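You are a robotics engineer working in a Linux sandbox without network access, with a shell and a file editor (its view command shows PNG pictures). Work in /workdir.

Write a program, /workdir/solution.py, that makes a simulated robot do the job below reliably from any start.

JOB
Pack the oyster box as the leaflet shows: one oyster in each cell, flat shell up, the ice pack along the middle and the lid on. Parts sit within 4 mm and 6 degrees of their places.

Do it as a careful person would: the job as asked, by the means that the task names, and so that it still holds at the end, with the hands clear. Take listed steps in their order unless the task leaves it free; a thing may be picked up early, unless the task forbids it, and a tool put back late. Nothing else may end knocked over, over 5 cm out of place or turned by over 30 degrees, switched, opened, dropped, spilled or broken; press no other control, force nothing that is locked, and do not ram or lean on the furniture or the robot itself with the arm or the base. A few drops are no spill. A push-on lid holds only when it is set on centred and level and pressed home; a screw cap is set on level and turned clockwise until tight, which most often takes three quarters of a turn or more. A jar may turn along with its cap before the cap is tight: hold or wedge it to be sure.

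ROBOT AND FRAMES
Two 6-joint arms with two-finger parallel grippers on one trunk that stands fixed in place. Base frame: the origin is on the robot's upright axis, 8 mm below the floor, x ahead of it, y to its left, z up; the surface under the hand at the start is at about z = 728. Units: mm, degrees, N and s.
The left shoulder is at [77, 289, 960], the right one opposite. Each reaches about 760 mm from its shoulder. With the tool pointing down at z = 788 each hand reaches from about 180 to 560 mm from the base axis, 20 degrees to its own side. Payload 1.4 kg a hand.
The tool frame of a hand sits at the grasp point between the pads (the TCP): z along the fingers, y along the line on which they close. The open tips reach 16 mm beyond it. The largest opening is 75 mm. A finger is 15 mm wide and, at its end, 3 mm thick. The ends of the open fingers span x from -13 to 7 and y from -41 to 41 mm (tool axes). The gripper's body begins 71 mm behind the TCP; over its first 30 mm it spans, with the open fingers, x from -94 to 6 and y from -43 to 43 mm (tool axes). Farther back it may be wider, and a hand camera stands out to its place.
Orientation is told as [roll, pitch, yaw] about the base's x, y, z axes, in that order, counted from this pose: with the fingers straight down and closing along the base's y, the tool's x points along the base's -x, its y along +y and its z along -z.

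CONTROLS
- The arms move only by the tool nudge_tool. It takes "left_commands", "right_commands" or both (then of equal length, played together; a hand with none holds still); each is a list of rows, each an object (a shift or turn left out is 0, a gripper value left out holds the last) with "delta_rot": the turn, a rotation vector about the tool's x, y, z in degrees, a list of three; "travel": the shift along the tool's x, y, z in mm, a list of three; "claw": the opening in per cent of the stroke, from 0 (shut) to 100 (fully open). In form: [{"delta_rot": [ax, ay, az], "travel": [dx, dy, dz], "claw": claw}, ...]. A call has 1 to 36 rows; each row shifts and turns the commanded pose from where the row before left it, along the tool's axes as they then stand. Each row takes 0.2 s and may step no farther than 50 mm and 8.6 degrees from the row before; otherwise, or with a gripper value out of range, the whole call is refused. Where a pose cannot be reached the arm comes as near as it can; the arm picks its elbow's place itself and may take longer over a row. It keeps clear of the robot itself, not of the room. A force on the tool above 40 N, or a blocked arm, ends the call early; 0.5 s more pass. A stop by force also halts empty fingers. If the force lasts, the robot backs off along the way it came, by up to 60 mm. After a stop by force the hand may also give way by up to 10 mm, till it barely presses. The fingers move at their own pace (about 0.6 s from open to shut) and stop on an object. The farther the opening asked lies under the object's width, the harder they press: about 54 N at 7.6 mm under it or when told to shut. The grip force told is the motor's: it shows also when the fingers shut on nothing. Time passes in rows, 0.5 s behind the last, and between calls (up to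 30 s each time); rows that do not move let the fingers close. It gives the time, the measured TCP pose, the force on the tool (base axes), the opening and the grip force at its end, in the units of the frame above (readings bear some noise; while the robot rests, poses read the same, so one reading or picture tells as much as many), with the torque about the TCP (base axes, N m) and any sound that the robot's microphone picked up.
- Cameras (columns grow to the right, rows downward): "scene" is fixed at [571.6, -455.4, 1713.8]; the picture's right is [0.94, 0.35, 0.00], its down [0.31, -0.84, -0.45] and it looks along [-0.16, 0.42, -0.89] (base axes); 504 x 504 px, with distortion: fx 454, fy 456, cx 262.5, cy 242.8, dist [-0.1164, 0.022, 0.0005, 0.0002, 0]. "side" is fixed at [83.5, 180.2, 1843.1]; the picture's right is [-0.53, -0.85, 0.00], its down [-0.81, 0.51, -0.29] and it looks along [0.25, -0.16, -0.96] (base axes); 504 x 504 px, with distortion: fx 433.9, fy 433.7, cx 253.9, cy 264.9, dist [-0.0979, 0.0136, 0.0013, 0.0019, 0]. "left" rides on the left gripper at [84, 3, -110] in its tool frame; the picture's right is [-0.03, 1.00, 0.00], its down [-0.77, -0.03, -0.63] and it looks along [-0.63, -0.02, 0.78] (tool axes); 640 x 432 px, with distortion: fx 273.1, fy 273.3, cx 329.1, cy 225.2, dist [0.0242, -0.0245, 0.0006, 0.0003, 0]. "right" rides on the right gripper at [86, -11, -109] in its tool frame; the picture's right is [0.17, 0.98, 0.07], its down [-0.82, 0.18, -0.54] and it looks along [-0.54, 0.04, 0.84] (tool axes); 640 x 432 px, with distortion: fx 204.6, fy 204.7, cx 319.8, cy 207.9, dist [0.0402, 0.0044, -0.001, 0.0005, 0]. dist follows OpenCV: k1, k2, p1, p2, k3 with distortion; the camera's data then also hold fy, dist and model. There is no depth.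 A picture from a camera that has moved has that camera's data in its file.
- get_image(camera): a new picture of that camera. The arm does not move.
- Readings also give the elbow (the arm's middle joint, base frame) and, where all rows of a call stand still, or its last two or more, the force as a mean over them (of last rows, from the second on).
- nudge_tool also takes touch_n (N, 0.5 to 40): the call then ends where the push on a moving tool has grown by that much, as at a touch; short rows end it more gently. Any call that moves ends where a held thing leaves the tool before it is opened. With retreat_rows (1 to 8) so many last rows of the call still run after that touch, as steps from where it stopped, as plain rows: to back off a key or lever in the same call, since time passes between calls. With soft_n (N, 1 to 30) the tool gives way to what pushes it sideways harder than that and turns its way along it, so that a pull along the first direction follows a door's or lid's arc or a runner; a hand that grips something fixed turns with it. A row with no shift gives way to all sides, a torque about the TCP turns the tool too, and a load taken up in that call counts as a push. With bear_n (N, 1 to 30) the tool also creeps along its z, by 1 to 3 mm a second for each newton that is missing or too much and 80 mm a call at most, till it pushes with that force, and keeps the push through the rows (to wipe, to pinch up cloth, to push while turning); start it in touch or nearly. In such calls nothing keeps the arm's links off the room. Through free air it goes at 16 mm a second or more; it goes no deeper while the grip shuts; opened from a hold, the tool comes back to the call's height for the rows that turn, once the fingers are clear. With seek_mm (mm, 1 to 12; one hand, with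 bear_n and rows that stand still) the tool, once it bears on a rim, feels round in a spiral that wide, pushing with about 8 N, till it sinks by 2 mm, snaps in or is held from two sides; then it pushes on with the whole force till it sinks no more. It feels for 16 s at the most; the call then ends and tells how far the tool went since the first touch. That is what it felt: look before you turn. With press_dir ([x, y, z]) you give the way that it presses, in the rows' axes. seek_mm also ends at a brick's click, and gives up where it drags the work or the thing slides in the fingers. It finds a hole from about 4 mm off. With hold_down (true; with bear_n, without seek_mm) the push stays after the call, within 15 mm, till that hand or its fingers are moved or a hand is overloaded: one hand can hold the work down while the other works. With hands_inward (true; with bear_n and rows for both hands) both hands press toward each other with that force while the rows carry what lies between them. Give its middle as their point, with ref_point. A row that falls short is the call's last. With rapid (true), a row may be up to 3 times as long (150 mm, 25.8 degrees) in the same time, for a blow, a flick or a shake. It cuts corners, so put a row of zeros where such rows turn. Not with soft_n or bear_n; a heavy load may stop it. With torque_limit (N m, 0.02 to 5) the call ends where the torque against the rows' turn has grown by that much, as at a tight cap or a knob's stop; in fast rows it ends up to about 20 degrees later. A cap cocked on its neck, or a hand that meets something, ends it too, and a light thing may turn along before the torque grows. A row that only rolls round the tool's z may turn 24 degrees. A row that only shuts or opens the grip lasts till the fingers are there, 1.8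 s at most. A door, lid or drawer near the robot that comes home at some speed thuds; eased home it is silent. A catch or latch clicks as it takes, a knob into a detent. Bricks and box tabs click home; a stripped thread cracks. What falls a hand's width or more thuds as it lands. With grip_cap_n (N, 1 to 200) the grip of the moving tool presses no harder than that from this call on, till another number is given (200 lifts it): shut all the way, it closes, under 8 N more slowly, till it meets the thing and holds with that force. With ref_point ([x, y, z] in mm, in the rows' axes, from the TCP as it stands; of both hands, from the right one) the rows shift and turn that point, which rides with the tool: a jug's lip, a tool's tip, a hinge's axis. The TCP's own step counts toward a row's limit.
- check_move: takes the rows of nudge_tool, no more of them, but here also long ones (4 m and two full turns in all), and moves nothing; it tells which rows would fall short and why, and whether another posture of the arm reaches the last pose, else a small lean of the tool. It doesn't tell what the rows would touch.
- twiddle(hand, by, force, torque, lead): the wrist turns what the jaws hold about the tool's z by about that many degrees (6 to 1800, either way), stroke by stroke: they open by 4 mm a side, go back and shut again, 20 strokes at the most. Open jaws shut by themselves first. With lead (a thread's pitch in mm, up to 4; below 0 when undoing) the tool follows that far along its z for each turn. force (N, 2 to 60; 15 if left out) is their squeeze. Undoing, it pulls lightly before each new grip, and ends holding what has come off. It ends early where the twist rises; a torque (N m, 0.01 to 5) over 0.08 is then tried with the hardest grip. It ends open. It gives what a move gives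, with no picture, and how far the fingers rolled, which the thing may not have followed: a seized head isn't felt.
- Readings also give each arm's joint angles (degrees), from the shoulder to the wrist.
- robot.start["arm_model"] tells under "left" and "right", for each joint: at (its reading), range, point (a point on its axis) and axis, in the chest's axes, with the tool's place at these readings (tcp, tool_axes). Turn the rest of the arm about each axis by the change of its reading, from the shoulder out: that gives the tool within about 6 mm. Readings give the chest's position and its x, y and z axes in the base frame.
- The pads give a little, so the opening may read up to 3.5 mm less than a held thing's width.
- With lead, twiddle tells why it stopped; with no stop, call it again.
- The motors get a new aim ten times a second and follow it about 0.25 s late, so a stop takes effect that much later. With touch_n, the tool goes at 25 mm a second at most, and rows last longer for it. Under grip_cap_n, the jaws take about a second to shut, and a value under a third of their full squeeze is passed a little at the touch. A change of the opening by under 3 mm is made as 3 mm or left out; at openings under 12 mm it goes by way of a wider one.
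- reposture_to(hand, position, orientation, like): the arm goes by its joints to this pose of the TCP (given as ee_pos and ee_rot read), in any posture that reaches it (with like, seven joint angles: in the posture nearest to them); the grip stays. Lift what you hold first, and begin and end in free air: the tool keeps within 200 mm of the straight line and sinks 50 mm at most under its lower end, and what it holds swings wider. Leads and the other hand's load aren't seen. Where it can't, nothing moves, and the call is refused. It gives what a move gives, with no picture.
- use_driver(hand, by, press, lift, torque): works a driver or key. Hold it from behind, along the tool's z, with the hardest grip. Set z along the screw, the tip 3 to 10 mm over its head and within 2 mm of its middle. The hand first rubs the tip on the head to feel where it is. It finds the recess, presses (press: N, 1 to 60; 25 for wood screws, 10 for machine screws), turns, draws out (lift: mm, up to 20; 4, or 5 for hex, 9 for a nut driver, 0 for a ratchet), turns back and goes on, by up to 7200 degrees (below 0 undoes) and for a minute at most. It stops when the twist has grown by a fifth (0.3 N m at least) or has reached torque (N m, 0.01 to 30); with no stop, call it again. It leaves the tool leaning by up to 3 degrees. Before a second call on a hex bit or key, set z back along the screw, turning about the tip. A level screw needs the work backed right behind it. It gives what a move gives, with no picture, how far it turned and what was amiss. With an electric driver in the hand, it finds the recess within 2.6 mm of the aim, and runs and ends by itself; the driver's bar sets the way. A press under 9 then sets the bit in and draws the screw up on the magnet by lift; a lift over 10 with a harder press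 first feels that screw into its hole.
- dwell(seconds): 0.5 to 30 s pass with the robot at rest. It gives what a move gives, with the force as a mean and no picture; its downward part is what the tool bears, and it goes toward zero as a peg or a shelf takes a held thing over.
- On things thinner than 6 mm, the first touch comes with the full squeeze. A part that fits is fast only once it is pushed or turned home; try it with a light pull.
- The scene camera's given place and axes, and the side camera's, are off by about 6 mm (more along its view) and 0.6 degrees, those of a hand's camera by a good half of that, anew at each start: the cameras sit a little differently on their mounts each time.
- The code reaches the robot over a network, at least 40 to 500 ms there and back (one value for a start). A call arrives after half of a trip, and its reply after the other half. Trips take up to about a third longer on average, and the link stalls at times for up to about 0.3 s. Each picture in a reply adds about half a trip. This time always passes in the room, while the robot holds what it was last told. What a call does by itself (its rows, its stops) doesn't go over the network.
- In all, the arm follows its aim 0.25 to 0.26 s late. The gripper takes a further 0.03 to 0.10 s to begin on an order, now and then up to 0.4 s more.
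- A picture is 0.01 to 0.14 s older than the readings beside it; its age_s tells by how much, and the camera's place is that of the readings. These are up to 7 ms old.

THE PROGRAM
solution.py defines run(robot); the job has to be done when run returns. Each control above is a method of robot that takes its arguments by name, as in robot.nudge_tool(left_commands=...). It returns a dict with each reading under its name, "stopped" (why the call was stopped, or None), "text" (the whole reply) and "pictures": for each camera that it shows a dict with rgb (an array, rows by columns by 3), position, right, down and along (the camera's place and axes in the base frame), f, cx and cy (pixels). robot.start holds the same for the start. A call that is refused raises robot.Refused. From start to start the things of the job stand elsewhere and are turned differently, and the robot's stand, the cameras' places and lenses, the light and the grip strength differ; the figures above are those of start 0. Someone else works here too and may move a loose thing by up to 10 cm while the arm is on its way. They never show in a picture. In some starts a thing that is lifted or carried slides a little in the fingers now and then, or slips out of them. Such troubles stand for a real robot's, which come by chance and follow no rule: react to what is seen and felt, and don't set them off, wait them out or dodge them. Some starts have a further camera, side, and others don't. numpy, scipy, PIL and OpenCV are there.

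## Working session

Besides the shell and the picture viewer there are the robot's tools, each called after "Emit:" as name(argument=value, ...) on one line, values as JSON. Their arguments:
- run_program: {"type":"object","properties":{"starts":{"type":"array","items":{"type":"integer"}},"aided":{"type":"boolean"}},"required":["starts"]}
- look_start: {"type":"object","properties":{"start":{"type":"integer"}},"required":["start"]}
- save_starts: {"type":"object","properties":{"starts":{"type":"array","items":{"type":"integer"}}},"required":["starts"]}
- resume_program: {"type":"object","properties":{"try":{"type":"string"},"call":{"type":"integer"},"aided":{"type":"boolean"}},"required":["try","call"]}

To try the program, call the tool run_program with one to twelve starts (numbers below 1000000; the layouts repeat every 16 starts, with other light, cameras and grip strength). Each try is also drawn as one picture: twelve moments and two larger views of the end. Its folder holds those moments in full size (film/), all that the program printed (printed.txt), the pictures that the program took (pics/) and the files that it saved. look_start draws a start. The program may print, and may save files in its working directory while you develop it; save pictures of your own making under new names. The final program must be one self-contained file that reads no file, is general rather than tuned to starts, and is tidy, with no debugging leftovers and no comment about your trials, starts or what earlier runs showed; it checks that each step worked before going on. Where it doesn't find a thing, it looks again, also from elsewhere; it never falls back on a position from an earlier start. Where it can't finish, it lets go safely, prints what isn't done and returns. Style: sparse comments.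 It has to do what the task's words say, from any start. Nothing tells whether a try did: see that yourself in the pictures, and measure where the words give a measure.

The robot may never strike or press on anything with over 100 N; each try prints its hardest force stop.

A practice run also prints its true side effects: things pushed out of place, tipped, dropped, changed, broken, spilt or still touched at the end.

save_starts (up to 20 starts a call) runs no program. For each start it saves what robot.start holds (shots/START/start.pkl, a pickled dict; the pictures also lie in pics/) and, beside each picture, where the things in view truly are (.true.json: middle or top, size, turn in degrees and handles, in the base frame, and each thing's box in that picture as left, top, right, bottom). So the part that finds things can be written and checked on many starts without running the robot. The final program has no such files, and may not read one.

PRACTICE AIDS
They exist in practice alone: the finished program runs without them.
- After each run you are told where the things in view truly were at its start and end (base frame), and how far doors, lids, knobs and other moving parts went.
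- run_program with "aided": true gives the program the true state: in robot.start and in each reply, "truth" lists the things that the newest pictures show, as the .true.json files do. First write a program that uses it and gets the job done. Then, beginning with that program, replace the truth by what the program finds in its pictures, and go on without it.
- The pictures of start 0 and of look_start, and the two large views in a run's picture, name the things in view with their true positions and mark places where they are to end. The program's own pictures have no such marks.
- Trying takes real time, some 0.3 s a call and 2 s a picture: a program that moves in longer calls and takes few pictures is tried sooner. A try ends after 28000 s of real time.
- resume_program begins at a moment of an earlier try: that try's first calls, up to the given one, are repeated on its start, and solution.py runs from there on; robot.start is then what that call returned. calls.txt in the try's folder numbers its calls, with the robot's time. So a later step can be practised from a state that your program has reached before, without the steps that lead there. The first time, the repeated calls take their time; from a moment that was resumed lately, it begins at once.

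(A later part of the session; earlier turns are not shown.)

```bash
cd /workdir && cat src/09_job.py | head -520
```

```text
# ---------------------------------------------------------------- the job

# Poses of the left hand (place, roll, pitch, yaw) for the first look around; the right hand's are their counterparts.
SURVEY = [(300, 150, 980, 0, 0, 0), (420, 130, 930, 0, -20, -10), (380, 160, 900, 0, 0, -100),
          (400, 420, 880, -15, 0, -90), (350, 520, 900, -15, -15, -25), (330, 520, 900, 0, -10, 20),
          (300, 500, 930, 0, 0, 120), (400, 350, 900, 15, 0, 100), (450, 380, 900, 0, -25, 0),
          (320, 350, 900, 0, 8, 0), (430, 250, 870, 20, -5, -30), (350, 120, 900, 10, 0, 65)]
DOUBT_IN_HAND = {"long divider": (1.5, 0.6, 1.2, 0.6, 1.5, 0.5), "short divider": (1.5, 0.6, 1.2, 0.6, 1.5, 0.5),
                 "oyster": (2.5, 1.5, 1.5, 0.8, 0.8, 3), "ice pack": (2, 1, 1, 1, 1, 1), "lid": (2, 1, 1, 0.6, 1, 0.6)}
DOUBT_SLID = (5, 0.7, 4, 0.7, 7, 0.7)
DOUBT_OF_VIEW = (1, 1, 1, 0.25, 0.25, 0.25)
# The leaflet's steps: what goes in, where, how high, and the sets of turns to choose from.
STEPS = [("long divider", [(0, 0)], FLOOR, [(0, 180)]),
         ("short divider", [(-41, 0), (41, 0)], FLOOR, [(90, -90)]),
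         ("oyster", CELLS, FLOOR, [(90,), (-90,)]),
         ("ice pack", [(0, 0)], DIVIDER_TOP, [(0, 180)]),
         ("lid", [(0, 0)], RIM - LID_PLUG, [(0, 180)])]


def drawn_back(hand):
    """The pose from which the open fingers come straight down round a thing."""
    return shift(*22 * unit(UP - hand[2, 1] * hand[:3, 1])) @ hand


class Errand:
    """A held part on its way to a place, which is given in the frame of the anchor."""

    def __init__(self, leg, anchor):
        self.part, self.arm, self.anchor, self.watcher = leg.part, leg.arm, anchor, None
        self.to_box, self.origin, self.place = anchor is not TRUNK, leg.part.pose, inverse(anchor.pose) @ leg.goal
        self.holding, self.lean = leg.holding, np.eye(4)

    def turn_back(self):
        self.anchor, self.to_box, self.place, self.lean, self.watcher = TRUNK, False, self.origin, np.eye(4), None

    @property
    def goal(self):
        return self.anchor.pose @ self.place

    @property
    def height(self):
        return (self.arm.pose - self.hand(0))[2, 3]

    def hand(self, height, x=0.0, y=0.0, yaw=0.0, pitch=0.0):
        """The hand's pose that holds the part so far off its place."""
        pose = self.goal @ from_twist((x, y, 0, 0, pitch, yaw)) @ self.lean
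        return self.arm.above(pose @ inverse(self.arm.held), height)

    def wiggle(self, top, bottom, sway, count=30):
        """Lowers the part, swaying it in x, y and yaw, so that it finds its way in."""
        steps = np.arange(count + 1)
        sways = sway * np.sin(steps[:, None] * (1.05, 1.05, 0.63) + (1.57, 0, 0))
        sways *= ramp(np.minimum(steps, count - steps), 0, 3)[:, None]
        poses = [self.hand(height, *offset) for height, offset in zip(np.linspace(top, bottom, count + 1), sways)]
        self.arm.follow(self.arm.solve(np.array(poses)), touching=True)

    def expect_below(self, height):
        if self.height > height:
            raise Trouble(f"the {self.part.kind} caught on something")


class Job:
    def __init__(self, robot):
        self.arms, self.table = [Arm(robot, side) for side in SHOULDER], Table()
        self.planner = Planner(self.arms, self.table)
        self.part, self.errand, self.homes = None, None, {}
        self.left_to_do = [kind for kind, *_ in STEPS]

    # Looking

    def picture(self, arm):
        view = arm.picture()
        view.mask([arm.solids()[3], TRUNK] + self.planner.other(arm).solids()[:5])
        return view

    def tour(self, arm):
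        views = []
        for x, y, z, roll, pitch, yaw in SURVEY:
            if arm.side == "right":
                y, roll, yaw = 20 - 0.8 * y, -roll, -yaw
            q = backward(arm.side, shift(x, y, z) @ turn_z(yaw) @ turn_y(pitch) @ turn_x(roll) @ DOWN)
            arm.travel([np.clip(q, JOINT_LOW + 0.1, JOINT_HIGH - 0.1)], gap=STROKE)
            views.append(arm.picture())
        arm.travel([arm.home])
        trim_camera(arm, views)
        return views

    def survey(self):
        """Calibrates the arms and finds all things."""
        table = self.table
        table.parts = []
        for arm in self.arms:
            arm.resync()
        self.arms[1].travel([self.arms[1].home])
        views = self.tour(self.arms[0]) + self.tour(self.arms[1])
        calibration = Calibration(self.arms, views)
        for width in (20, 12, 8, 4, 2, 1, 0.7, 0.5, 0.5):
            calibration.step(width)
        table.find_lid(views)
        for kind in ("box", "ice pack", None):
            for width in (3, 2, 1.5, 1):
                calibration.step(width, table, table.parts)
            if kind:
                table.find(kind, views)
        table.find_leaflet(views)
        views += self.look(self.arms[:1], table.find_dividers(views), 3, views)
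        table.find_oysters(views)
        oysters = table.every("oyster")
        for part in oysters + 2 * table.every("ice pack"):
            views += self.look(self.arms[1:], [part], 1, views)
        calibration = Calibration(self.arms, views)
        for width in (3, 2, 1.5, 1, 0.7, 0.6, 0.6):
            calibration.step(width, table, table.parts[:3])
        table.parts += table.find_dividers(views)
        for part in table.parts[-4:]:
            align(part, views, table.parts, level(5, 2, 1))
        table.study_oysters(views)
        table.find_pan(views, np.array([part.middle for part in oysters]))
        table.surely_top = np.vstack([part.corners for part in table.parts])
        self.homes = {part: part.pose for part in table.every("block") + table.every("box")}

    def look(self, arms, parts, count, known=()):
        views = []
        for _ in range(count):
            arm, q = self.planner.viewpoint(arms, parts, [*known, *views])
            self.move(arm, q, STROKE)
            views.append(self.picture(arm))
        return views

    def riders(self, part):
        return [rider for rider in self.table.riders(part) if all(rider is not arm.load for arm in self.arms)]

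    def confirm(self, part, views, doubt=None):
        """Corrects the pose of a standing part from these views."""
        riders = self.riders(part)
        twin, *twins = map(copy, (part, *riders))
        doubt = doubt or level(4, 3, 120 / part.shape.radius, 1.5)
        if not convincing(part, recognise(twin, views, self.table.without(part, *riders), doubt, riders=twins)):
            raise Trouble(f"the {part.kind} is not where it was")
        part.move(twin.pose, riders)

    def sight_box(self, views):
        """Finds the box as it stands to the first view's camera, and fits the other views to it."""
        box = self.table.the("box")
        riders = self.riders(box)
        box.move(levelled(box.pose, self.table.height), riders)
        self.confirm(box, views, level(4, 4, 0.8, 1.8, 0.2))
        first = views[0].pose
        if len(views) > 1:
            for view in views:
                register(view, [box, *riders], self.table.parts, DOUBT_OF_VIEW)
            change = first @ inverse(views[0].pose)
            box.move(change @ box.pose, riders)
            for view in views:
                view.pose = change @ view.pose

    def inspect(self, errand, strict=True):
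        """Finds the box and the held part, as they stand to the hand."""
        part, arm = errand.part, errand.arm
        self.check_hold(arm)
        views = [self.picture(each) for each in (arm, errand.watcher) if each]
        part.pose = arm.pose @ arm.held
        if errand.to_box:
            self.sight_box(views)
        twin = copy(part)
        fit = recognise(twin, views, self.table.without(part), DOUBT_IN_HAND[part.kind])
        slid = copy(twin if convincing(part, fit) else part)
        slid_fit = recognise(slid, views, self.table.without(part), DOUBT_SLID, 150)
        if slid_fit.share > fit.share + 0.07:
            twin, fit = slid, slid_fit
        if convincing(part, fit):
            part.pose, arm.held = twin.pose, inverse(arm.pose) @ twin.pose
        elif strict:
            raise Trouble(f"the {part.kind} is not in the fingers as it was")

    def locate(self, part):
        """Looks at a part, and for it if it is no longer there."""
        arms, views, riders = [arm for arm in self.arms if not arm.load], [], self.riders(part)
        for least in (0.85, 0.8, 0.72):
            views += self.look(arms, [part], 2, views)
            twin, fit = self.table.search(part, riders, views)
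            if fit.share > least and convincing(part, fit):
                return part.move(twin.pose, riders)
        raise Trouble(f"the {part.kind} was not found")

    # Moving

    def move(self, arm, q, gap=None):
        other = self.planner.other(arm)
        if joint_room(q) < 0:
            raise Trouble(f"the {arm.side} arm does not reach there")
        if not other.load:
            self.park(other)
        arm.travel(self.planner.route(arm, q, gap), 30 if arm.load else 40, gap)

    def park(self, arm):
        if np.abs(arm.q - arm.home).max() > 5:
            other = self.planner.other(arm)
            try:
                way = self.planner.route(arm, arm.home)
            except Trouble:
                other.travel(self.planner.route(other, other.home))
                way = self.planner.route(arm, arm.home)
            arm.travel(way)

    def check_hold(self, arm):
        part = arm.load
        width = GRIPS[part.grip].width * self.table.scale
        if not max(1, 0.8 * width - 4) < arm.gap < 1.1 * width + 0.4:
            part.pose, arm.load = arm.pose @ arm.held, None
            raise Trouble(f"the {part.kind} is not in the fingers")

    def grip(self, leg):
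        part, arm = leg.part, leg.arm
        self.part = part
        hand = part.pose @ leg.taking
        self.move(arm, arm.solve(arm.above(hand, self.planner.headroom(part, hand))), STROKE)
        views = [self.picture(arm)]
        self.confirm(part, views)
        hand = part.pose @ leg.taking
        arm.steer(arm.above(drawn_back(hand), 0), gap=self.planner.opening(arm, part, hand))
        arm.expect_down_at(drawn_back(hand), 11)
        self.confirm(part, views + [self.picture(arm)])
        hand = part.pose @ leg.taking
        arm.settle(arm.above(drawn_back(hand), 0), 2.5, 2)
        arm.settle(hand, 1.8, 4)
        arm.expect_down_at(hand, 5)
        x, _, z = (inverse(arm.pose) @ hand)[:3, 3]
        arm.set_gap(0)
        arm.load, arm.held = part, shift(x, 0, z) @ inverse(leg.holding)
        self.check_hold(arm)

    def release(self, arm):
        part, arm.load = arm.load, None
        arm.open_to(self.planner.opening(arm, part, arm.pose))
        hand = arm.pose
        arm.steer(arm.above(drawn_back(hand), 0), 5, touching=True)
        arm.steer(arm.above(hand, self.planner.headroom(part, hand)), 12)
        arm.open_to(STROKE)

    def slide(self, leg):
        part, arm, riders = leg.part, leg.arm, self.riders(leg.part)
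        self.grip(leg)
        try:
            arm.steer(leg.goal @ inverse(arm.held), 5, touching=True)
        finally:
            part.move(levelled(arm.pose @ arm.held, self.table.height), riders)
            self.release(arm)
        self.confirm(part, [self.picture(arm)])
        part.move(levelled(part.pose, self.table.height), riders)

    def pick(self, leg):
        self.grip(leg)
        leg.arm.steer(self.planner.lift(leg.arm), touching=True)
        self.check_hold(leg.arm)

    def slot_in(self, errand):
        """Dips one end of a divider into the box and leans it on the wall, so that the other end clears the rim."""
        part, arm, scale = errand.part, errand.arm, self.table.scale
        rim, dip = (RIM - FLOOR) * scale, 8 / part.shape.high[0] / DEG
        arm.settle(errand.hand(rim + 12, -5, pitch=dip), 2)
        arm.steer(errand.hand(rim, -5, pitch=dip), 4)
        for pose in errand.hand(rim, 7, pitch=dip), errand.hand(rim - 15, 6):
            arm.steer(pose, 3, touching=True)
        errand.expect_below(rim - 7)
        self.expect_level(errand)
        arm.settle(errand.hand(43 * scale), 1.5, 2, touching=True)
        errand.wiggle(41 * scale, 24 * scale, (0, 2, 0.8))
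        self.expect_level(errand)
        if errand.height > 31 * scale:
            errand.wiggle(38 * scale, 24 * scale, (0, 3, 1))
            errand.expect_below(32 * scale)
        errand.wiggle(24 * scale, -2, (0, 1, 0.4), 14)
        errand.expect_below(18 * scale)
        for _ in range(3):
            arm.press(-8 * UP)
            self.inspect(errand, strict=False)
            if errand.height < 3 and abs(part.pose[2, 0]) < 2 * DEG:
                return
            self.shift_grip(errand)
        raise Trouble(f"the {part.kind} does not go down to the bottom")

    def shift_grip(self, errand):
        """Lets a divider that stands in its slots settle, and takes it anew."""
        arm = errand.arm
        arm.open_to(16)
        arm.steer(arm.above(arm.pose, 4), touching=True)
        for height in 9, 0:
            arm.steer(arm.above(errand.goal @ errand.holding, height), 4, touching=True)
        arm.set_gap(0)
        arm.held = inverse(errand.holding)

    def expect_level(self, errand):
        self.inspect(errand)
        if abs(errand.part.pose[2, 0]) > 2.5 * DEG:
            raise Trouble(f"one end of the {errand.part.kind} caught on something")

    def press_on(self, errand):
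        arm, plug = errand.arm, LID_PLUG * self.table.scale
        arm.steer(errand.hand(plug + 5), 4)
        self.inspect(errand)
        arm.settle(errand.hand(plug + 4), 1, 5)
        errand.wiggle(plug + 2, -4, (2, 2, 0.5))
        arm.press(-28 * UP)
        errand.expect_below(4)

    def lay_down(self, errand):
        arm = errand.arm
        arm.steer(errand.hand(self.planner.rise(errand.goal) - 9))
        arm.steer(errand.hand(14), 6)
        errand.expect_below(22)
        self.inspect(errand)
        arm.settle(errand.hand(12), 1.3)
        for _ in range(4):
            arm.steer(errand.hand(0), 3, touching=True)
            arm.press(-2.5 * UP)
            errand.expect_below(7)
            self.inspect(errand)
            if not errand.to_box or misfit(levelled(inverse(errand.goal) @ errand.part.pose, 0), [np.eye(4)]) < 0.35:
                break

    def put(self, errand):
        part, arm, box = errand.part, errand.arm, self.table.the("box")
        self.move(arm, arm.solve(errand.hand(self.planner.rise(errand.goal))))
        if errand.to_box and part.kind != "oyster":
            part.pose = arm.pose @ arm.held
            errand.watcher, q = self.planner.viewpoint([self.planner.other(arm)], [part, box], [self.picture(arm)],
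                                                       arm.solids(arm.solve(errand.hand(0))))
            self.move(errand.watcher, q, STROKE)
        self.inspect(errand)
        if errand.to_box and part.kind == "oyster":
            errand.lean, space = self.planner.lean(arm, errand.goal)
            if space < -3.5 and not self.planner.in_box(errand.origin):
                errand.turn_back()
                return self.put(errand)
        if errand.to_box and "divider" in part.kind:
            self.slot_in(errand)
            part.pose = errand.goal
            self.release(arm)
            return
        (self.press_on if part.kind == "lid" else self.lay_down)(errand)
        part.pose = errand.goal @ levelled(inverse(errand.goal) @ arm.pose @ arm.held, 0)
        self.release(arm)
        views = [self.picture(each) for each in (arm, errand.watcher) if each]
        if errand.to_box:
            self.sight_box(views)
        self.confirm(part, views, level(3, 3, 120 / part.shape.radius, 0.5, 0.5))

    # Packing

    def misfit(self, part, slot):
        return misfit(part.pose, self.table.the("box").pose @ slot)

    def advance(self, pairs):
        """Does the next carry toward these parts' slots, or the slides that it needs; tells whether it did any."""
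        box = self.table.the("box")
        if all(arm.load is None for arm in self.arms):
            pairs = [(part, slot) for part, slot in pairs if self.misfit(part, slot) > 0.75]
            if not pairs:
                return False
            leg = next(filter(None, (self.planner.carry(part, box.pose @ slot) for part, slot in pairs)), None)
            self.part = leg.part if leg else pairs[0][0]
            if (leg is None or leg.strain > 6) and self.bring_nearer(self.part):
                return True
            if leg is None:
                raise Trouble(f"no hand can bring the {self.part.kind} to its place")
            self.errand = Errand(leg, box if self.planner.in_box(leg.goal) else TRUNK)
            self.pick(leg)
        self.put(self.errand)
        return True

    def bring_nearer(self, part):
        legs = self.planner.slides_into_reach(part)
        for leg in legs:
            self.slide(leg)
        return bool(legs)

    def draw_box_near(self):
        box = self.table.the("box")
        if difference(box.pose, self.homes[box])[0] < 8 and (leg := self.planner.box_slide()):
            self.slide(leg)

    def tidy_up(self):
        """Slides the block or the box back if it has come far from its place."""
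        for part, home in self.homes.items():
            if np.any(np.greater(difference(part.pose, home), (43, 25))):
                goals = between(part.pose, home, 12, 8)[-3:]
                leg = self.planner.slide(part, goals, np.arange(3, 0, -1))
                if leg is None:
                    raise Trouble(f"the {part.kind} cannot be slid back")
                self.slide(leg)
                return True
        return False

    def lift_hands(self):
        for arm in self.arms:
            if arm.load and arm.gap < 1:
                arm.load.pose, arm.load = arm.pose @ arm.held, None
            if not arm.load and arm.reading("gripper_force") > 5:
                arm.open_to(arm.gap + 5)
            lowest = arm.pose @ arm.held if arm.load else raised(arm.pose, -30)
            floor = self.table.height + (RIM * self.table.scale + 14 if self.planner.in_box(lowest) else 35)
            if lowest[2, 3] < floor - 5:
                arm.steer(arm.above(arm.pose, floor - lowest[2, 3]), 5, touching=True)

    def recover(self):
        """Gets the hands clear and sees how things stand."""
        self.lift_hands()
        block = self.table.the("block")
        if all(arm.load is None for arm in self.arms):
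            if self.part in self.riders(block):
                self.locate(block)
            elif self.errand:
                self.locate(self.table.the("box"))
            self.locate(self.part)
        else:
            self.locate(self.table.the("box"))

    def persist(self, step, rounds):
        """Repeats a step until it has nothing more to do, taking stock whenever it went wrong."""
        trouble = None
        for _ in range(rounds):
            try:
                if trouble and self.part:
                    self.recover()
                trouble = None
                if not step():
                    return
            except Trouble as error:
                trouble = error
                print(f"Trying again: {trouble}.")
        raise trouble or Trouble(f"the {self.part.kind} does not come to lie in its place")

    def pack(self, kind, spots, height, turns):
        choices = [[[shift(*np.multiply((x, y, height), self.table.scale)) @ turn_z(yaw) for yaw in yaws]
                    for x, y in spots] for yaws in turns]
        parts = self.table.every(kind)
        pairs = min((self.planner.assignment(parts, slots) for slots in choices), key=lambda way: way[0])[1]
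        self.persist(lambda: self.advance(pairs), 7 + 3 * len(pairs))
        self.left_to_do.remove(kind)
        if kind in ("short divider", "ice pack"):
            self.persist(self.tidy_up, 6)

    def let_go(self, arm):
        """Takes a held part back to where it came from or, failing that, lowers it until it rests on something."""
        try:
            self.errand.turn_back()
            self.put(self.errand)
        except Trouble:
            while arm.load:
                hand = raised(arm.pose, -12)
                arm.steer(arm.above(hand, 0), 3, touching=True)
                if (arm.pose - hand)[2, 3] > 6:
                    arm.load.pose = arm.pose @ arm.held
                    self.release(arm)

    def withdraw(self):
        self.lift_hands()
        for arm in sorted(self.arms, key=lambda arm: arm.load is None):
            if arm.load:
                self.let_go(arm)
            self.park(arm)


def run(robot):
    job = Job(robot)
    try:
        job.persist(job.survey, 3)
        job.persist(job.draw_box_near, 3)
        for step in STEPS:
            job.pack(*step)
    except (Trouble, robot.Refused) as trouble:
        print(f"Giving up: {trouble}. Not packed: {', '.join(job.left_to_do)}.")
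    else:
        print("The box is packed and closed.")
    try:
        job.withdraw()
    except (Trouble, robot.Refused) as trouble:
        print(f"The hands may not be clear: {trouble}.")
```

Emit:
run_program(starts=[38,42,43,44,46,47], aided=true)

```text
start 38: the program ran to its end; ended at 1336 s after 538 calls; force stops 0; side effects: none; picture: runs/020_start38/film.png
truly, at the start (base frame, mm): oyster box middle [437.0, 142.0, 743.0], turned -173.0 degrees; long divider middle [542.0, 415.0, 737.0], turned -102.0 degrees; short divider middle [574.0, 408.0, 737.0], turned 78.0 degrees; short divider middle [607.0, 401.0, 737.0], turned 78.0 degrees; cupped oyster middle [367.0, -126.0, 734.0], turned -87.0 degrees; cupped oyster middle [367.0, -215.0, 734.0], turned -159.0 degrees; cupped oyster middle [343.0, -305.0, 734.0], turned 168.0 degrees; cupped oyster middle [270.0, -130.0, 734.0], turned -90.0 degrees; cupped oyster middle [251.0, -217.0, 734.0], turned -17.0 degrees; cupped oyster middle [228.0, -319.0, 734.0], turned -120.0 degrees; ice pack middle [597.0, -197.0, 720.0], turned 81.0 degrees; box lid middle [378.0, 481.0, 725.0], turned -102.0 degrees; ice pan middle [309.0, -223.0, 721.0], turned -97.0 degrees; divider block middle [574.0, 408.0, 721.0], turned -102.0 degrees
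truly, at the end (base frame, mm): oyster box middle [429.0, 130.0, 743.0], turned -174.0 degrees; long divider middle [429.0, 130.0, 735.0], turned -174.0 degrees; short divider middle [467.0, 134.0, 735.0], turned -84.0 degrees; short divider middle [391.0, 127.0, 735.0], turned 96.0 degrees; cupped oyster middle [347.0, 167.0, 728.0], turned 4.0 degrees; cupped oyster middle [433.0, 80.0, 728.0], turned 7.0 degrees; cupped oyster middle [422.0, 181.0, 728.0], turned 6.0 degrees; cupped oyster middle [359.0, 72.0, 728.0], turned 3.0 degrees; ice pack middle [430.0, 130.0, 761.0], turned 6.0 degrees; box lid middle [430.0, 131.0, 782.0], turned -174.0 degrees; ice pan middle [309.0, -223.0, 721.0], turned -97.0 degrees; divider block middle [577.0, 407.0, 721.0], turned -103.0 degrees; yellow gift tin middle [273.0, -812.0, 723.0], turned 43.0 degrees
Trying again: the right arm was stopped: stopped in row 8 (right hand): the held thing left the tool; the commanded pose is now the measured one.
Trying again: the lid is not where it was.

start 42: the program ran to its end; ended at 2107 s after 785 calls; force stops 0; side effects: none; picture: runs/020_start42/film.png
truly, at the start (base frame, mm): oyster box middle [491.0, 54.0, 754.0], turned -15.0 degrees; long divider middle [625.0, 291.0, 748.0], turned -102.0 degrees; short divider middle [658.0, 284.0, 748.0], turned 78.0 degrees; short divider middle [691.0, 277.0, 748.0], turned 78.0 degrees; cupped oyster middle [416.0, -187.0, 744.0], turned 61.0 degrees; cupped oyster middle [407.0, -262.0, 744.0], turned 115.0 degrees; cupped oyster middle [355.0, -337.0, 744.0], turned 20.0 degrees; cupped oyster middle [307.0, -143.0, 744.0], turned -141.0 degrees; cupped oyster middle [309.0, -219.0, 744.0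], turned -132.0 degrees; cupped oyster middle [273.0, -315.0, 744.0], turned -88.0 degrees; ice pack middle [567.0, -232.0, 731.0], turned -120.0 degrees; box lid middle [476.0, 427.0, 736.0], turned -110.0 degrees; ice pan middle [348.0, -236.0, 731.0], turned -108.0 degrees
truly, at the end (base frame, mm): oyster box middle [461.0, 58.0, 754.0], turned -11.0 degrees; long divider middle [460.0, 58.0, 746.0], turned 169.0 degrees; short divider middle [423.0, 66.0, 746.0], turned 79.0 degrees; short divider middle [498.0, 51.0, 746.0], turned -101.0 degrees; cupped oyster middle [527.0, -6.0, 739.0], turned 169.0 degrees; cupped oyster middle [448.0, 7.0, 739.0], turned 168.0 degrees; cupped oyster middle [375.0, 23.0, 739.0], turned 168.0 degrees; cupped oyster middle [470.0, 105.0, 739.0], turned 168.0 degrees; cupped oyster middle [305.0, -218.0, 744.0], turned -132.0 degrees; cupped oyster middle [273.0, -315.0, 744.0], turned -88.0 degrees; ice pack middle [567.0, -232.0, 731.0], turned -120.0 degrees; box lid middle [476.0, 427.0, 736.0], turned -110.0 degrees; ice pan middle [348.0, -236.0, 731.0], turned -108.0 degrees; yellow gift tin middle [319.0, -815.0, 749.0], turned -58.0 degrees
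Trying again: the right arm was stopped: stopped in row 10 (right hand): the held thing left the tool; the commanded pose is now the measured one.
Trying again: the oyster is not in the fingers as it was.
Trying again: the oyster is not in the fingers as it was.
Trying again: the oyster is not in the fingers as it was.
Trying again: the oyster is not in the fingers as it was.
Trying again: the oyster is not in the fingers as it was.
Trying again: the oyster is not in the fingers as it was.
Trying again: the oyster is not in the fingers as it was.
Trying again: the oyster is not in the fingers as it was.
Trying again: the oyster is not in the fingers as it was.
Trying again: the oyster is not in the fingers as it was.
Trying again: the oyster is not in the fingers as it was.
Trying again: the oyster is not in the fingers as it was.
Trying again: the oyster is not in the fingers as it was.
Trying again: the oyster is not in the fingers as it was.
Trying again: the oyster is not in the fingers as it was.
Trying again: the oyster is not in the fingers as it was.

start 43: the program ran to its end; ended at 1411 s after 583 calls; force stops 0; side effects: none; picture: runs/020_start43/film.png
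truly, at the start (base frame, mm): oyster box middle [489.0, 73.0, 764.0], turned -83.0 degrees; long divider middle [700.0, 356.0, 757.0], turned -102.0 degrees; short divider middle [736.0, 349.0, 757.0], turned 78.0 degrees; short divider middle [772.0, 341.0, 757.0], turned 78.0 degrees; cupped oyster middle [511.0, -173.0, 752.0], turned -99.0 degrees; cupped oyster middle [498.0, -276.0, 752.0], turned 0.0 degrees; cupped oyster middle [469.0, -352.0, 752.0], turned -146.0 degrees; cupped oyster middle [408.0, -156.0, 752.0], turned -70.0 degrees; cupped oyster middle [398.0, -246.0, 752.0], turned 7.0 degrees; cupped oyster middle [364.0, -328.0, 752.0], turned 85.0 degrees; ice pack middle [646.0, -218.0, 738.0], turned -108.0 degrees; box lid middle [555.0, 378.0, 744.0], turned -106.0 degrees; ice pan middle [436.0, -261.0, 738.0], turned -105.0 degrees
truly, at the end (base frame, mm): oyster box middle [450.0, 68.0, 764.0], turned -98.0 degrees; long divider middle [449.0, 68.0, 754.0], turned 82.0 degrees; short divider middle [456.0, 109.0, 754.0], turned -8.0 degrees; short divider middle [444.0, 26.0, 754.0], turned -8.0 degrees; cupped oyster middle [501.0, 62.0, 747.0], turned -97.0 degrees; cupped oyster middle [397.0, 75.0, 747.0], turned -97.0 degrees; cupped oyster middle [489.0, -22.0, 747.0], turned -97.0 degrees; cupped oyster middle [513.0, 145.0, 747.0], turned -97.0 degrees; cupped oyster middle [386.0, -9.0, 747.0], turned -98.0 degrees; cupped oyster middle [411.0, 157.0, 747.0], turned -97.0 degrees; ice pack middle [451.0, 67.0, 783.0], turned -97.0 degrees; box lid middle [450.0, 68.0, 806.0], turned 82.0 degrees; ice pan middle [436.0, -261.0, 738.0], turned -105.0 degrees; yellow gift tin middle [337.0, -804.0, 740.0], turned -39.0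 degrees
Trying again: the ice pack is not where it was.

start 44: the program ran to its end; ended at 2035 s after 670 calls; force stops 0; side effects: none; picture: runs/020_start44/film.png
truly, at the start (base frame, mm): oyster box middle [350.0, 246.0, 762.0], turned -88.0 degrees; long divider middle [460.0, 588.0, 756.0], turned -107.0 degrees; short divider middle [501.0, 582.0, 756.0], turned 67.0 degrees; short divider middle [533.0, 569.0, 756.0], turned 67.0 degrees; cupped oyster middle [432.0, -9.0, 752.0], turned 88.0 degrees; cupped oyster middle [470.0, -76.0, 752.0], turned 141.0 degrees; cupped oyster middle [471.0, -174.0, 752.0], turned -100.0 degrees; cupped oyster middle [341.0, -42.0, 752.0], turned -119.0 degrees; cupped oyster middle [348.0, -135.0, 752.0], turned 66.0 degrees; cupped oyster middle [356.0, -211.0, 752.0], turned -156.0 degrees; ice pack middle [621.0, -183.0, 738.0], turned 88.0 degrees; box lid middle [235.0, 552.0, 743.0], turned -87.0 degrees; divider block middle [501.0, 582.0, 739.0], turned -113.0 degrees; ice pan middle [402.0, -105.0, 738.0], turned -83.0 degrees; yellow gift tin middle [491.0, -710.0, 740.0], turned 67.0 degrees
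truly, at the end (base frame, mm): oyster box middle [350.0, 250.0, 762.0], turned -87.0 degrees; long divider middle [350.0, 251.0, 753.0], turned 93.0 degrees; short divider middle [348.0, 289.0, 753.0], turned 3.0 degrees; short divider middle [352.0, 211.0, 753.0], turned 3.0 degrees; cupped oyster middle [393.0, 334.0, 746.0], turned 93.0 degrees; cupped oyster middle [294.0, 327.0, 746.0], turned 93.0 degrees; cupped oyster middle [300.0, 249.0, 746.0], turned 93.0 degrees; cupped oyster middle [302.0, 170.0, 746.0], turned 93.0 degrees; cupped oyster middle [399.0, 252.0, 746.0], turned 93.0 degrees; cupped oyster middle [401.0, 174.0, 746.0], turned 93.0 degrees; ice pack middle [621.0, -183.0, 738.0], turned 88.0 degrees; box lid middle [235.0, 552.0, 743.0], turned -87.0 degrees; divider block middle [497.0, 579.0, 739.0], turned -113.0 degrees; yellow gift tin middle [491.0, -710.0, 740.0], turned 67.0 degrees; ice pan middle [402.0, -105.0, 738.0], turned -83.0 degrees
Trying again: the oyster is not where it was.
Trying again: the right arm was stopped: stopped in row 10 (right hand): the held thing left the tool; the commanded pose is now the measured one.
Trying again: the ice pack is not where it was.
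Trying again: the ice pack is not where it was.
Trying again: the ice pack was not found.
Trying again: the ice pack was not found.
Trying again: the ice pack was not found.
Trying again: the ice pack was not found.
Trying again: the ice pack was not found.
Trying again: the ice pack was not found.
Trying again: the ice pack was not found.
Trying again: the ice pack was not found.

start 46: the program ran to its end; ended at 1291 s after 535 calls; force stops 0; side effects: none; picture: runs/020_start46/film.png
truly, at the start (base frame, mm): oyster box middle [450.0, 105.0, 758.0], turned -139.0 degrees; long divider middle [599.0, 390.0, 751.0], turned -103.0 degrees; short divider middle [635.0, 381.0, 751.0], turned 77.0 degrees; short divider middle [671.0, 373.0, 751.0], turned 77.0 degrees; cupped oyster middle [392.0, -157.0, 746.0], turned 75.0 degrees; cupped oyster middle [377.0, -224.0, 746.0], turned 123.0 degrees; cupped oyster middle [357.0, -314.0, 746.0], turned 86.0 degrees; cupped oyster middle [299.0, -109.0, 746.0], turned 39.0 degrees; cupped oyster middle [280.0, -188.0, 746.0], turned 33.0 degrees; cupped oyster middle [258.0, -267.0, 746.0], turned 27.0 degrees; ice pack middle [575.0, -222.0, 732.0], turned 168.0 degrees; box lid middle [451.0, 437.0, 738.0], turned -99.0 degrees; ice pan middle [322.0, -206.0, 732.0], turned -108.0 degrees; divider block middle [635.0, 381.0, 733.0], turned -103.0 degrees
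truly, at the end (base frame, mm): oyster box middle [454.0, 103.0, 758.0], turned -139.0 degrees; long divider middle [455.0, 103.0, 748.0], turned 41.0 degrees; short divider middle [422.0, 76.0, 748.0], turned 131.0 degrees; short divider middle [487.0, 130.0, 748.0], turned 131.0 degrees; cupped oyster middle [488.0, 63.0, 741.0], turned 40.0 degrees; cupped oyster middle [355.0, 89.0, 741.0], turned 41.0 degrees; cupped oyster middle [425.0, 9.0, 741.0], turned 39.0 degrees; cupped oyster middle [419.0, 145.0, 741.0], turned 41.0 degrees; cupped oyster middle [481.0, 201.0, 741.0], turned 41.0 degrees; cupped oyster middle [553.0, 120.0, 741.0], turned 41.0 degrees; ice pack middle [454.0, 102.0, 778.0], turned -139.0 degrees; box lid middle [455.0, 104.0, 800.0], turned -139.0 degrees; ice pan middle [322.0, -206.0, 732.0], turned -108.0 degrees; yellow gift tin middle [218.0, -757.0, 733.0], turned -15.0 degrees; divider block middle [600.0, 370.0, 733.0], turned -110.0 degrees
Trying again: the oyster is not in the fingers as it was.
Trying again: the oyster is not in the fingers as it was.
Trying again: the oyster is not in the fingers as it was.

start 47: the program ran to its end; ended at 1242 s after 501 calls; force stops 0; side effects: none; picture: runs/020_start47/film.png
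truly, at the start (base frame, mm): oyster box middle [329.0, 238.0, 746.0], turned -168.0 degrees; long divider middle [387.0, 578.0, 740.0], turned -102.0 degrees; short divider middle [425.0, 559.0, 740.0], turned 83.0 degrees; short divider middle [458.0, 555.0, 740.0], turned 83.0 degrees; cupped oyster middle [371.0, 43.0, 736.0], turned -156.0 degrees; cupped oyster middle [394.0, -47.0, 736.0], turned 27.0 degrees; cupped oyster middle [413.0, -163.0, 736.0], turned -143.0 degrees; cupped oyster middle [287.0, 10.0, 736.0], turned -42.0 degrees; cupped oyster middle [291.0, -82.0, 736.0], turned 6.0 degrees; cupped oyster middle [320.0, -149.0, 736.0], turned -72.0 degrees; ice pack middle [631.0, -110.0, 722.0], turned 2.0 degrees; box lid middle [208.0, 511.0, 728.0], turned -72.0 degrees; yellow gift tin middle [546.0, -631.0, 725.0], turned -6.0 degrees; leaflet middle [605.0, 198.0, 838.0], turned -77.0 degrees; divider block middle [425.0, 559.0, 723.0], turned -97.0 degrees; ice pan middle [350.0, -62.0, 722.0], turned -78.0 degrees
truly, at the end (base frame, mm): oyster box middle [323.0, 238.0, 746.0], turned -169.0 degrees; long divider middle [323.0, 239.0, 737.0], turned -169.0 degrees; short divider middle [284.0, 231.0, 737.0], turned -79.0 degrees; short divider middle [361.0, 246.0, 737.0], turned -79.0 degrees; cupped oyster middle [390.0, 305.0, 731.0], turned 11.0 degrees; cupped oyster middle [255.0, 176.0, 731.0], turned 11.0 degrees; cupped oyster middle [410.0, 206.0, 731.0], turned 12.0 degrees; cupped oyster middle [237.0, 272.0, 731.0], turned 11.0 degrees; ice pack middle [324.0, 238.0, 764.0], turned 11.0 degrees; box lid middle [322.0, 238.0, 785.0], turned -169.0 degrees; divider block middle [420.0, 561.0, 723.0], turned -98.0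 degrees; yellow gift tin middle [546.0, -631.0, 725.0], turned -6.0 degrees
Trying again: there is no free way for the left arm.
```

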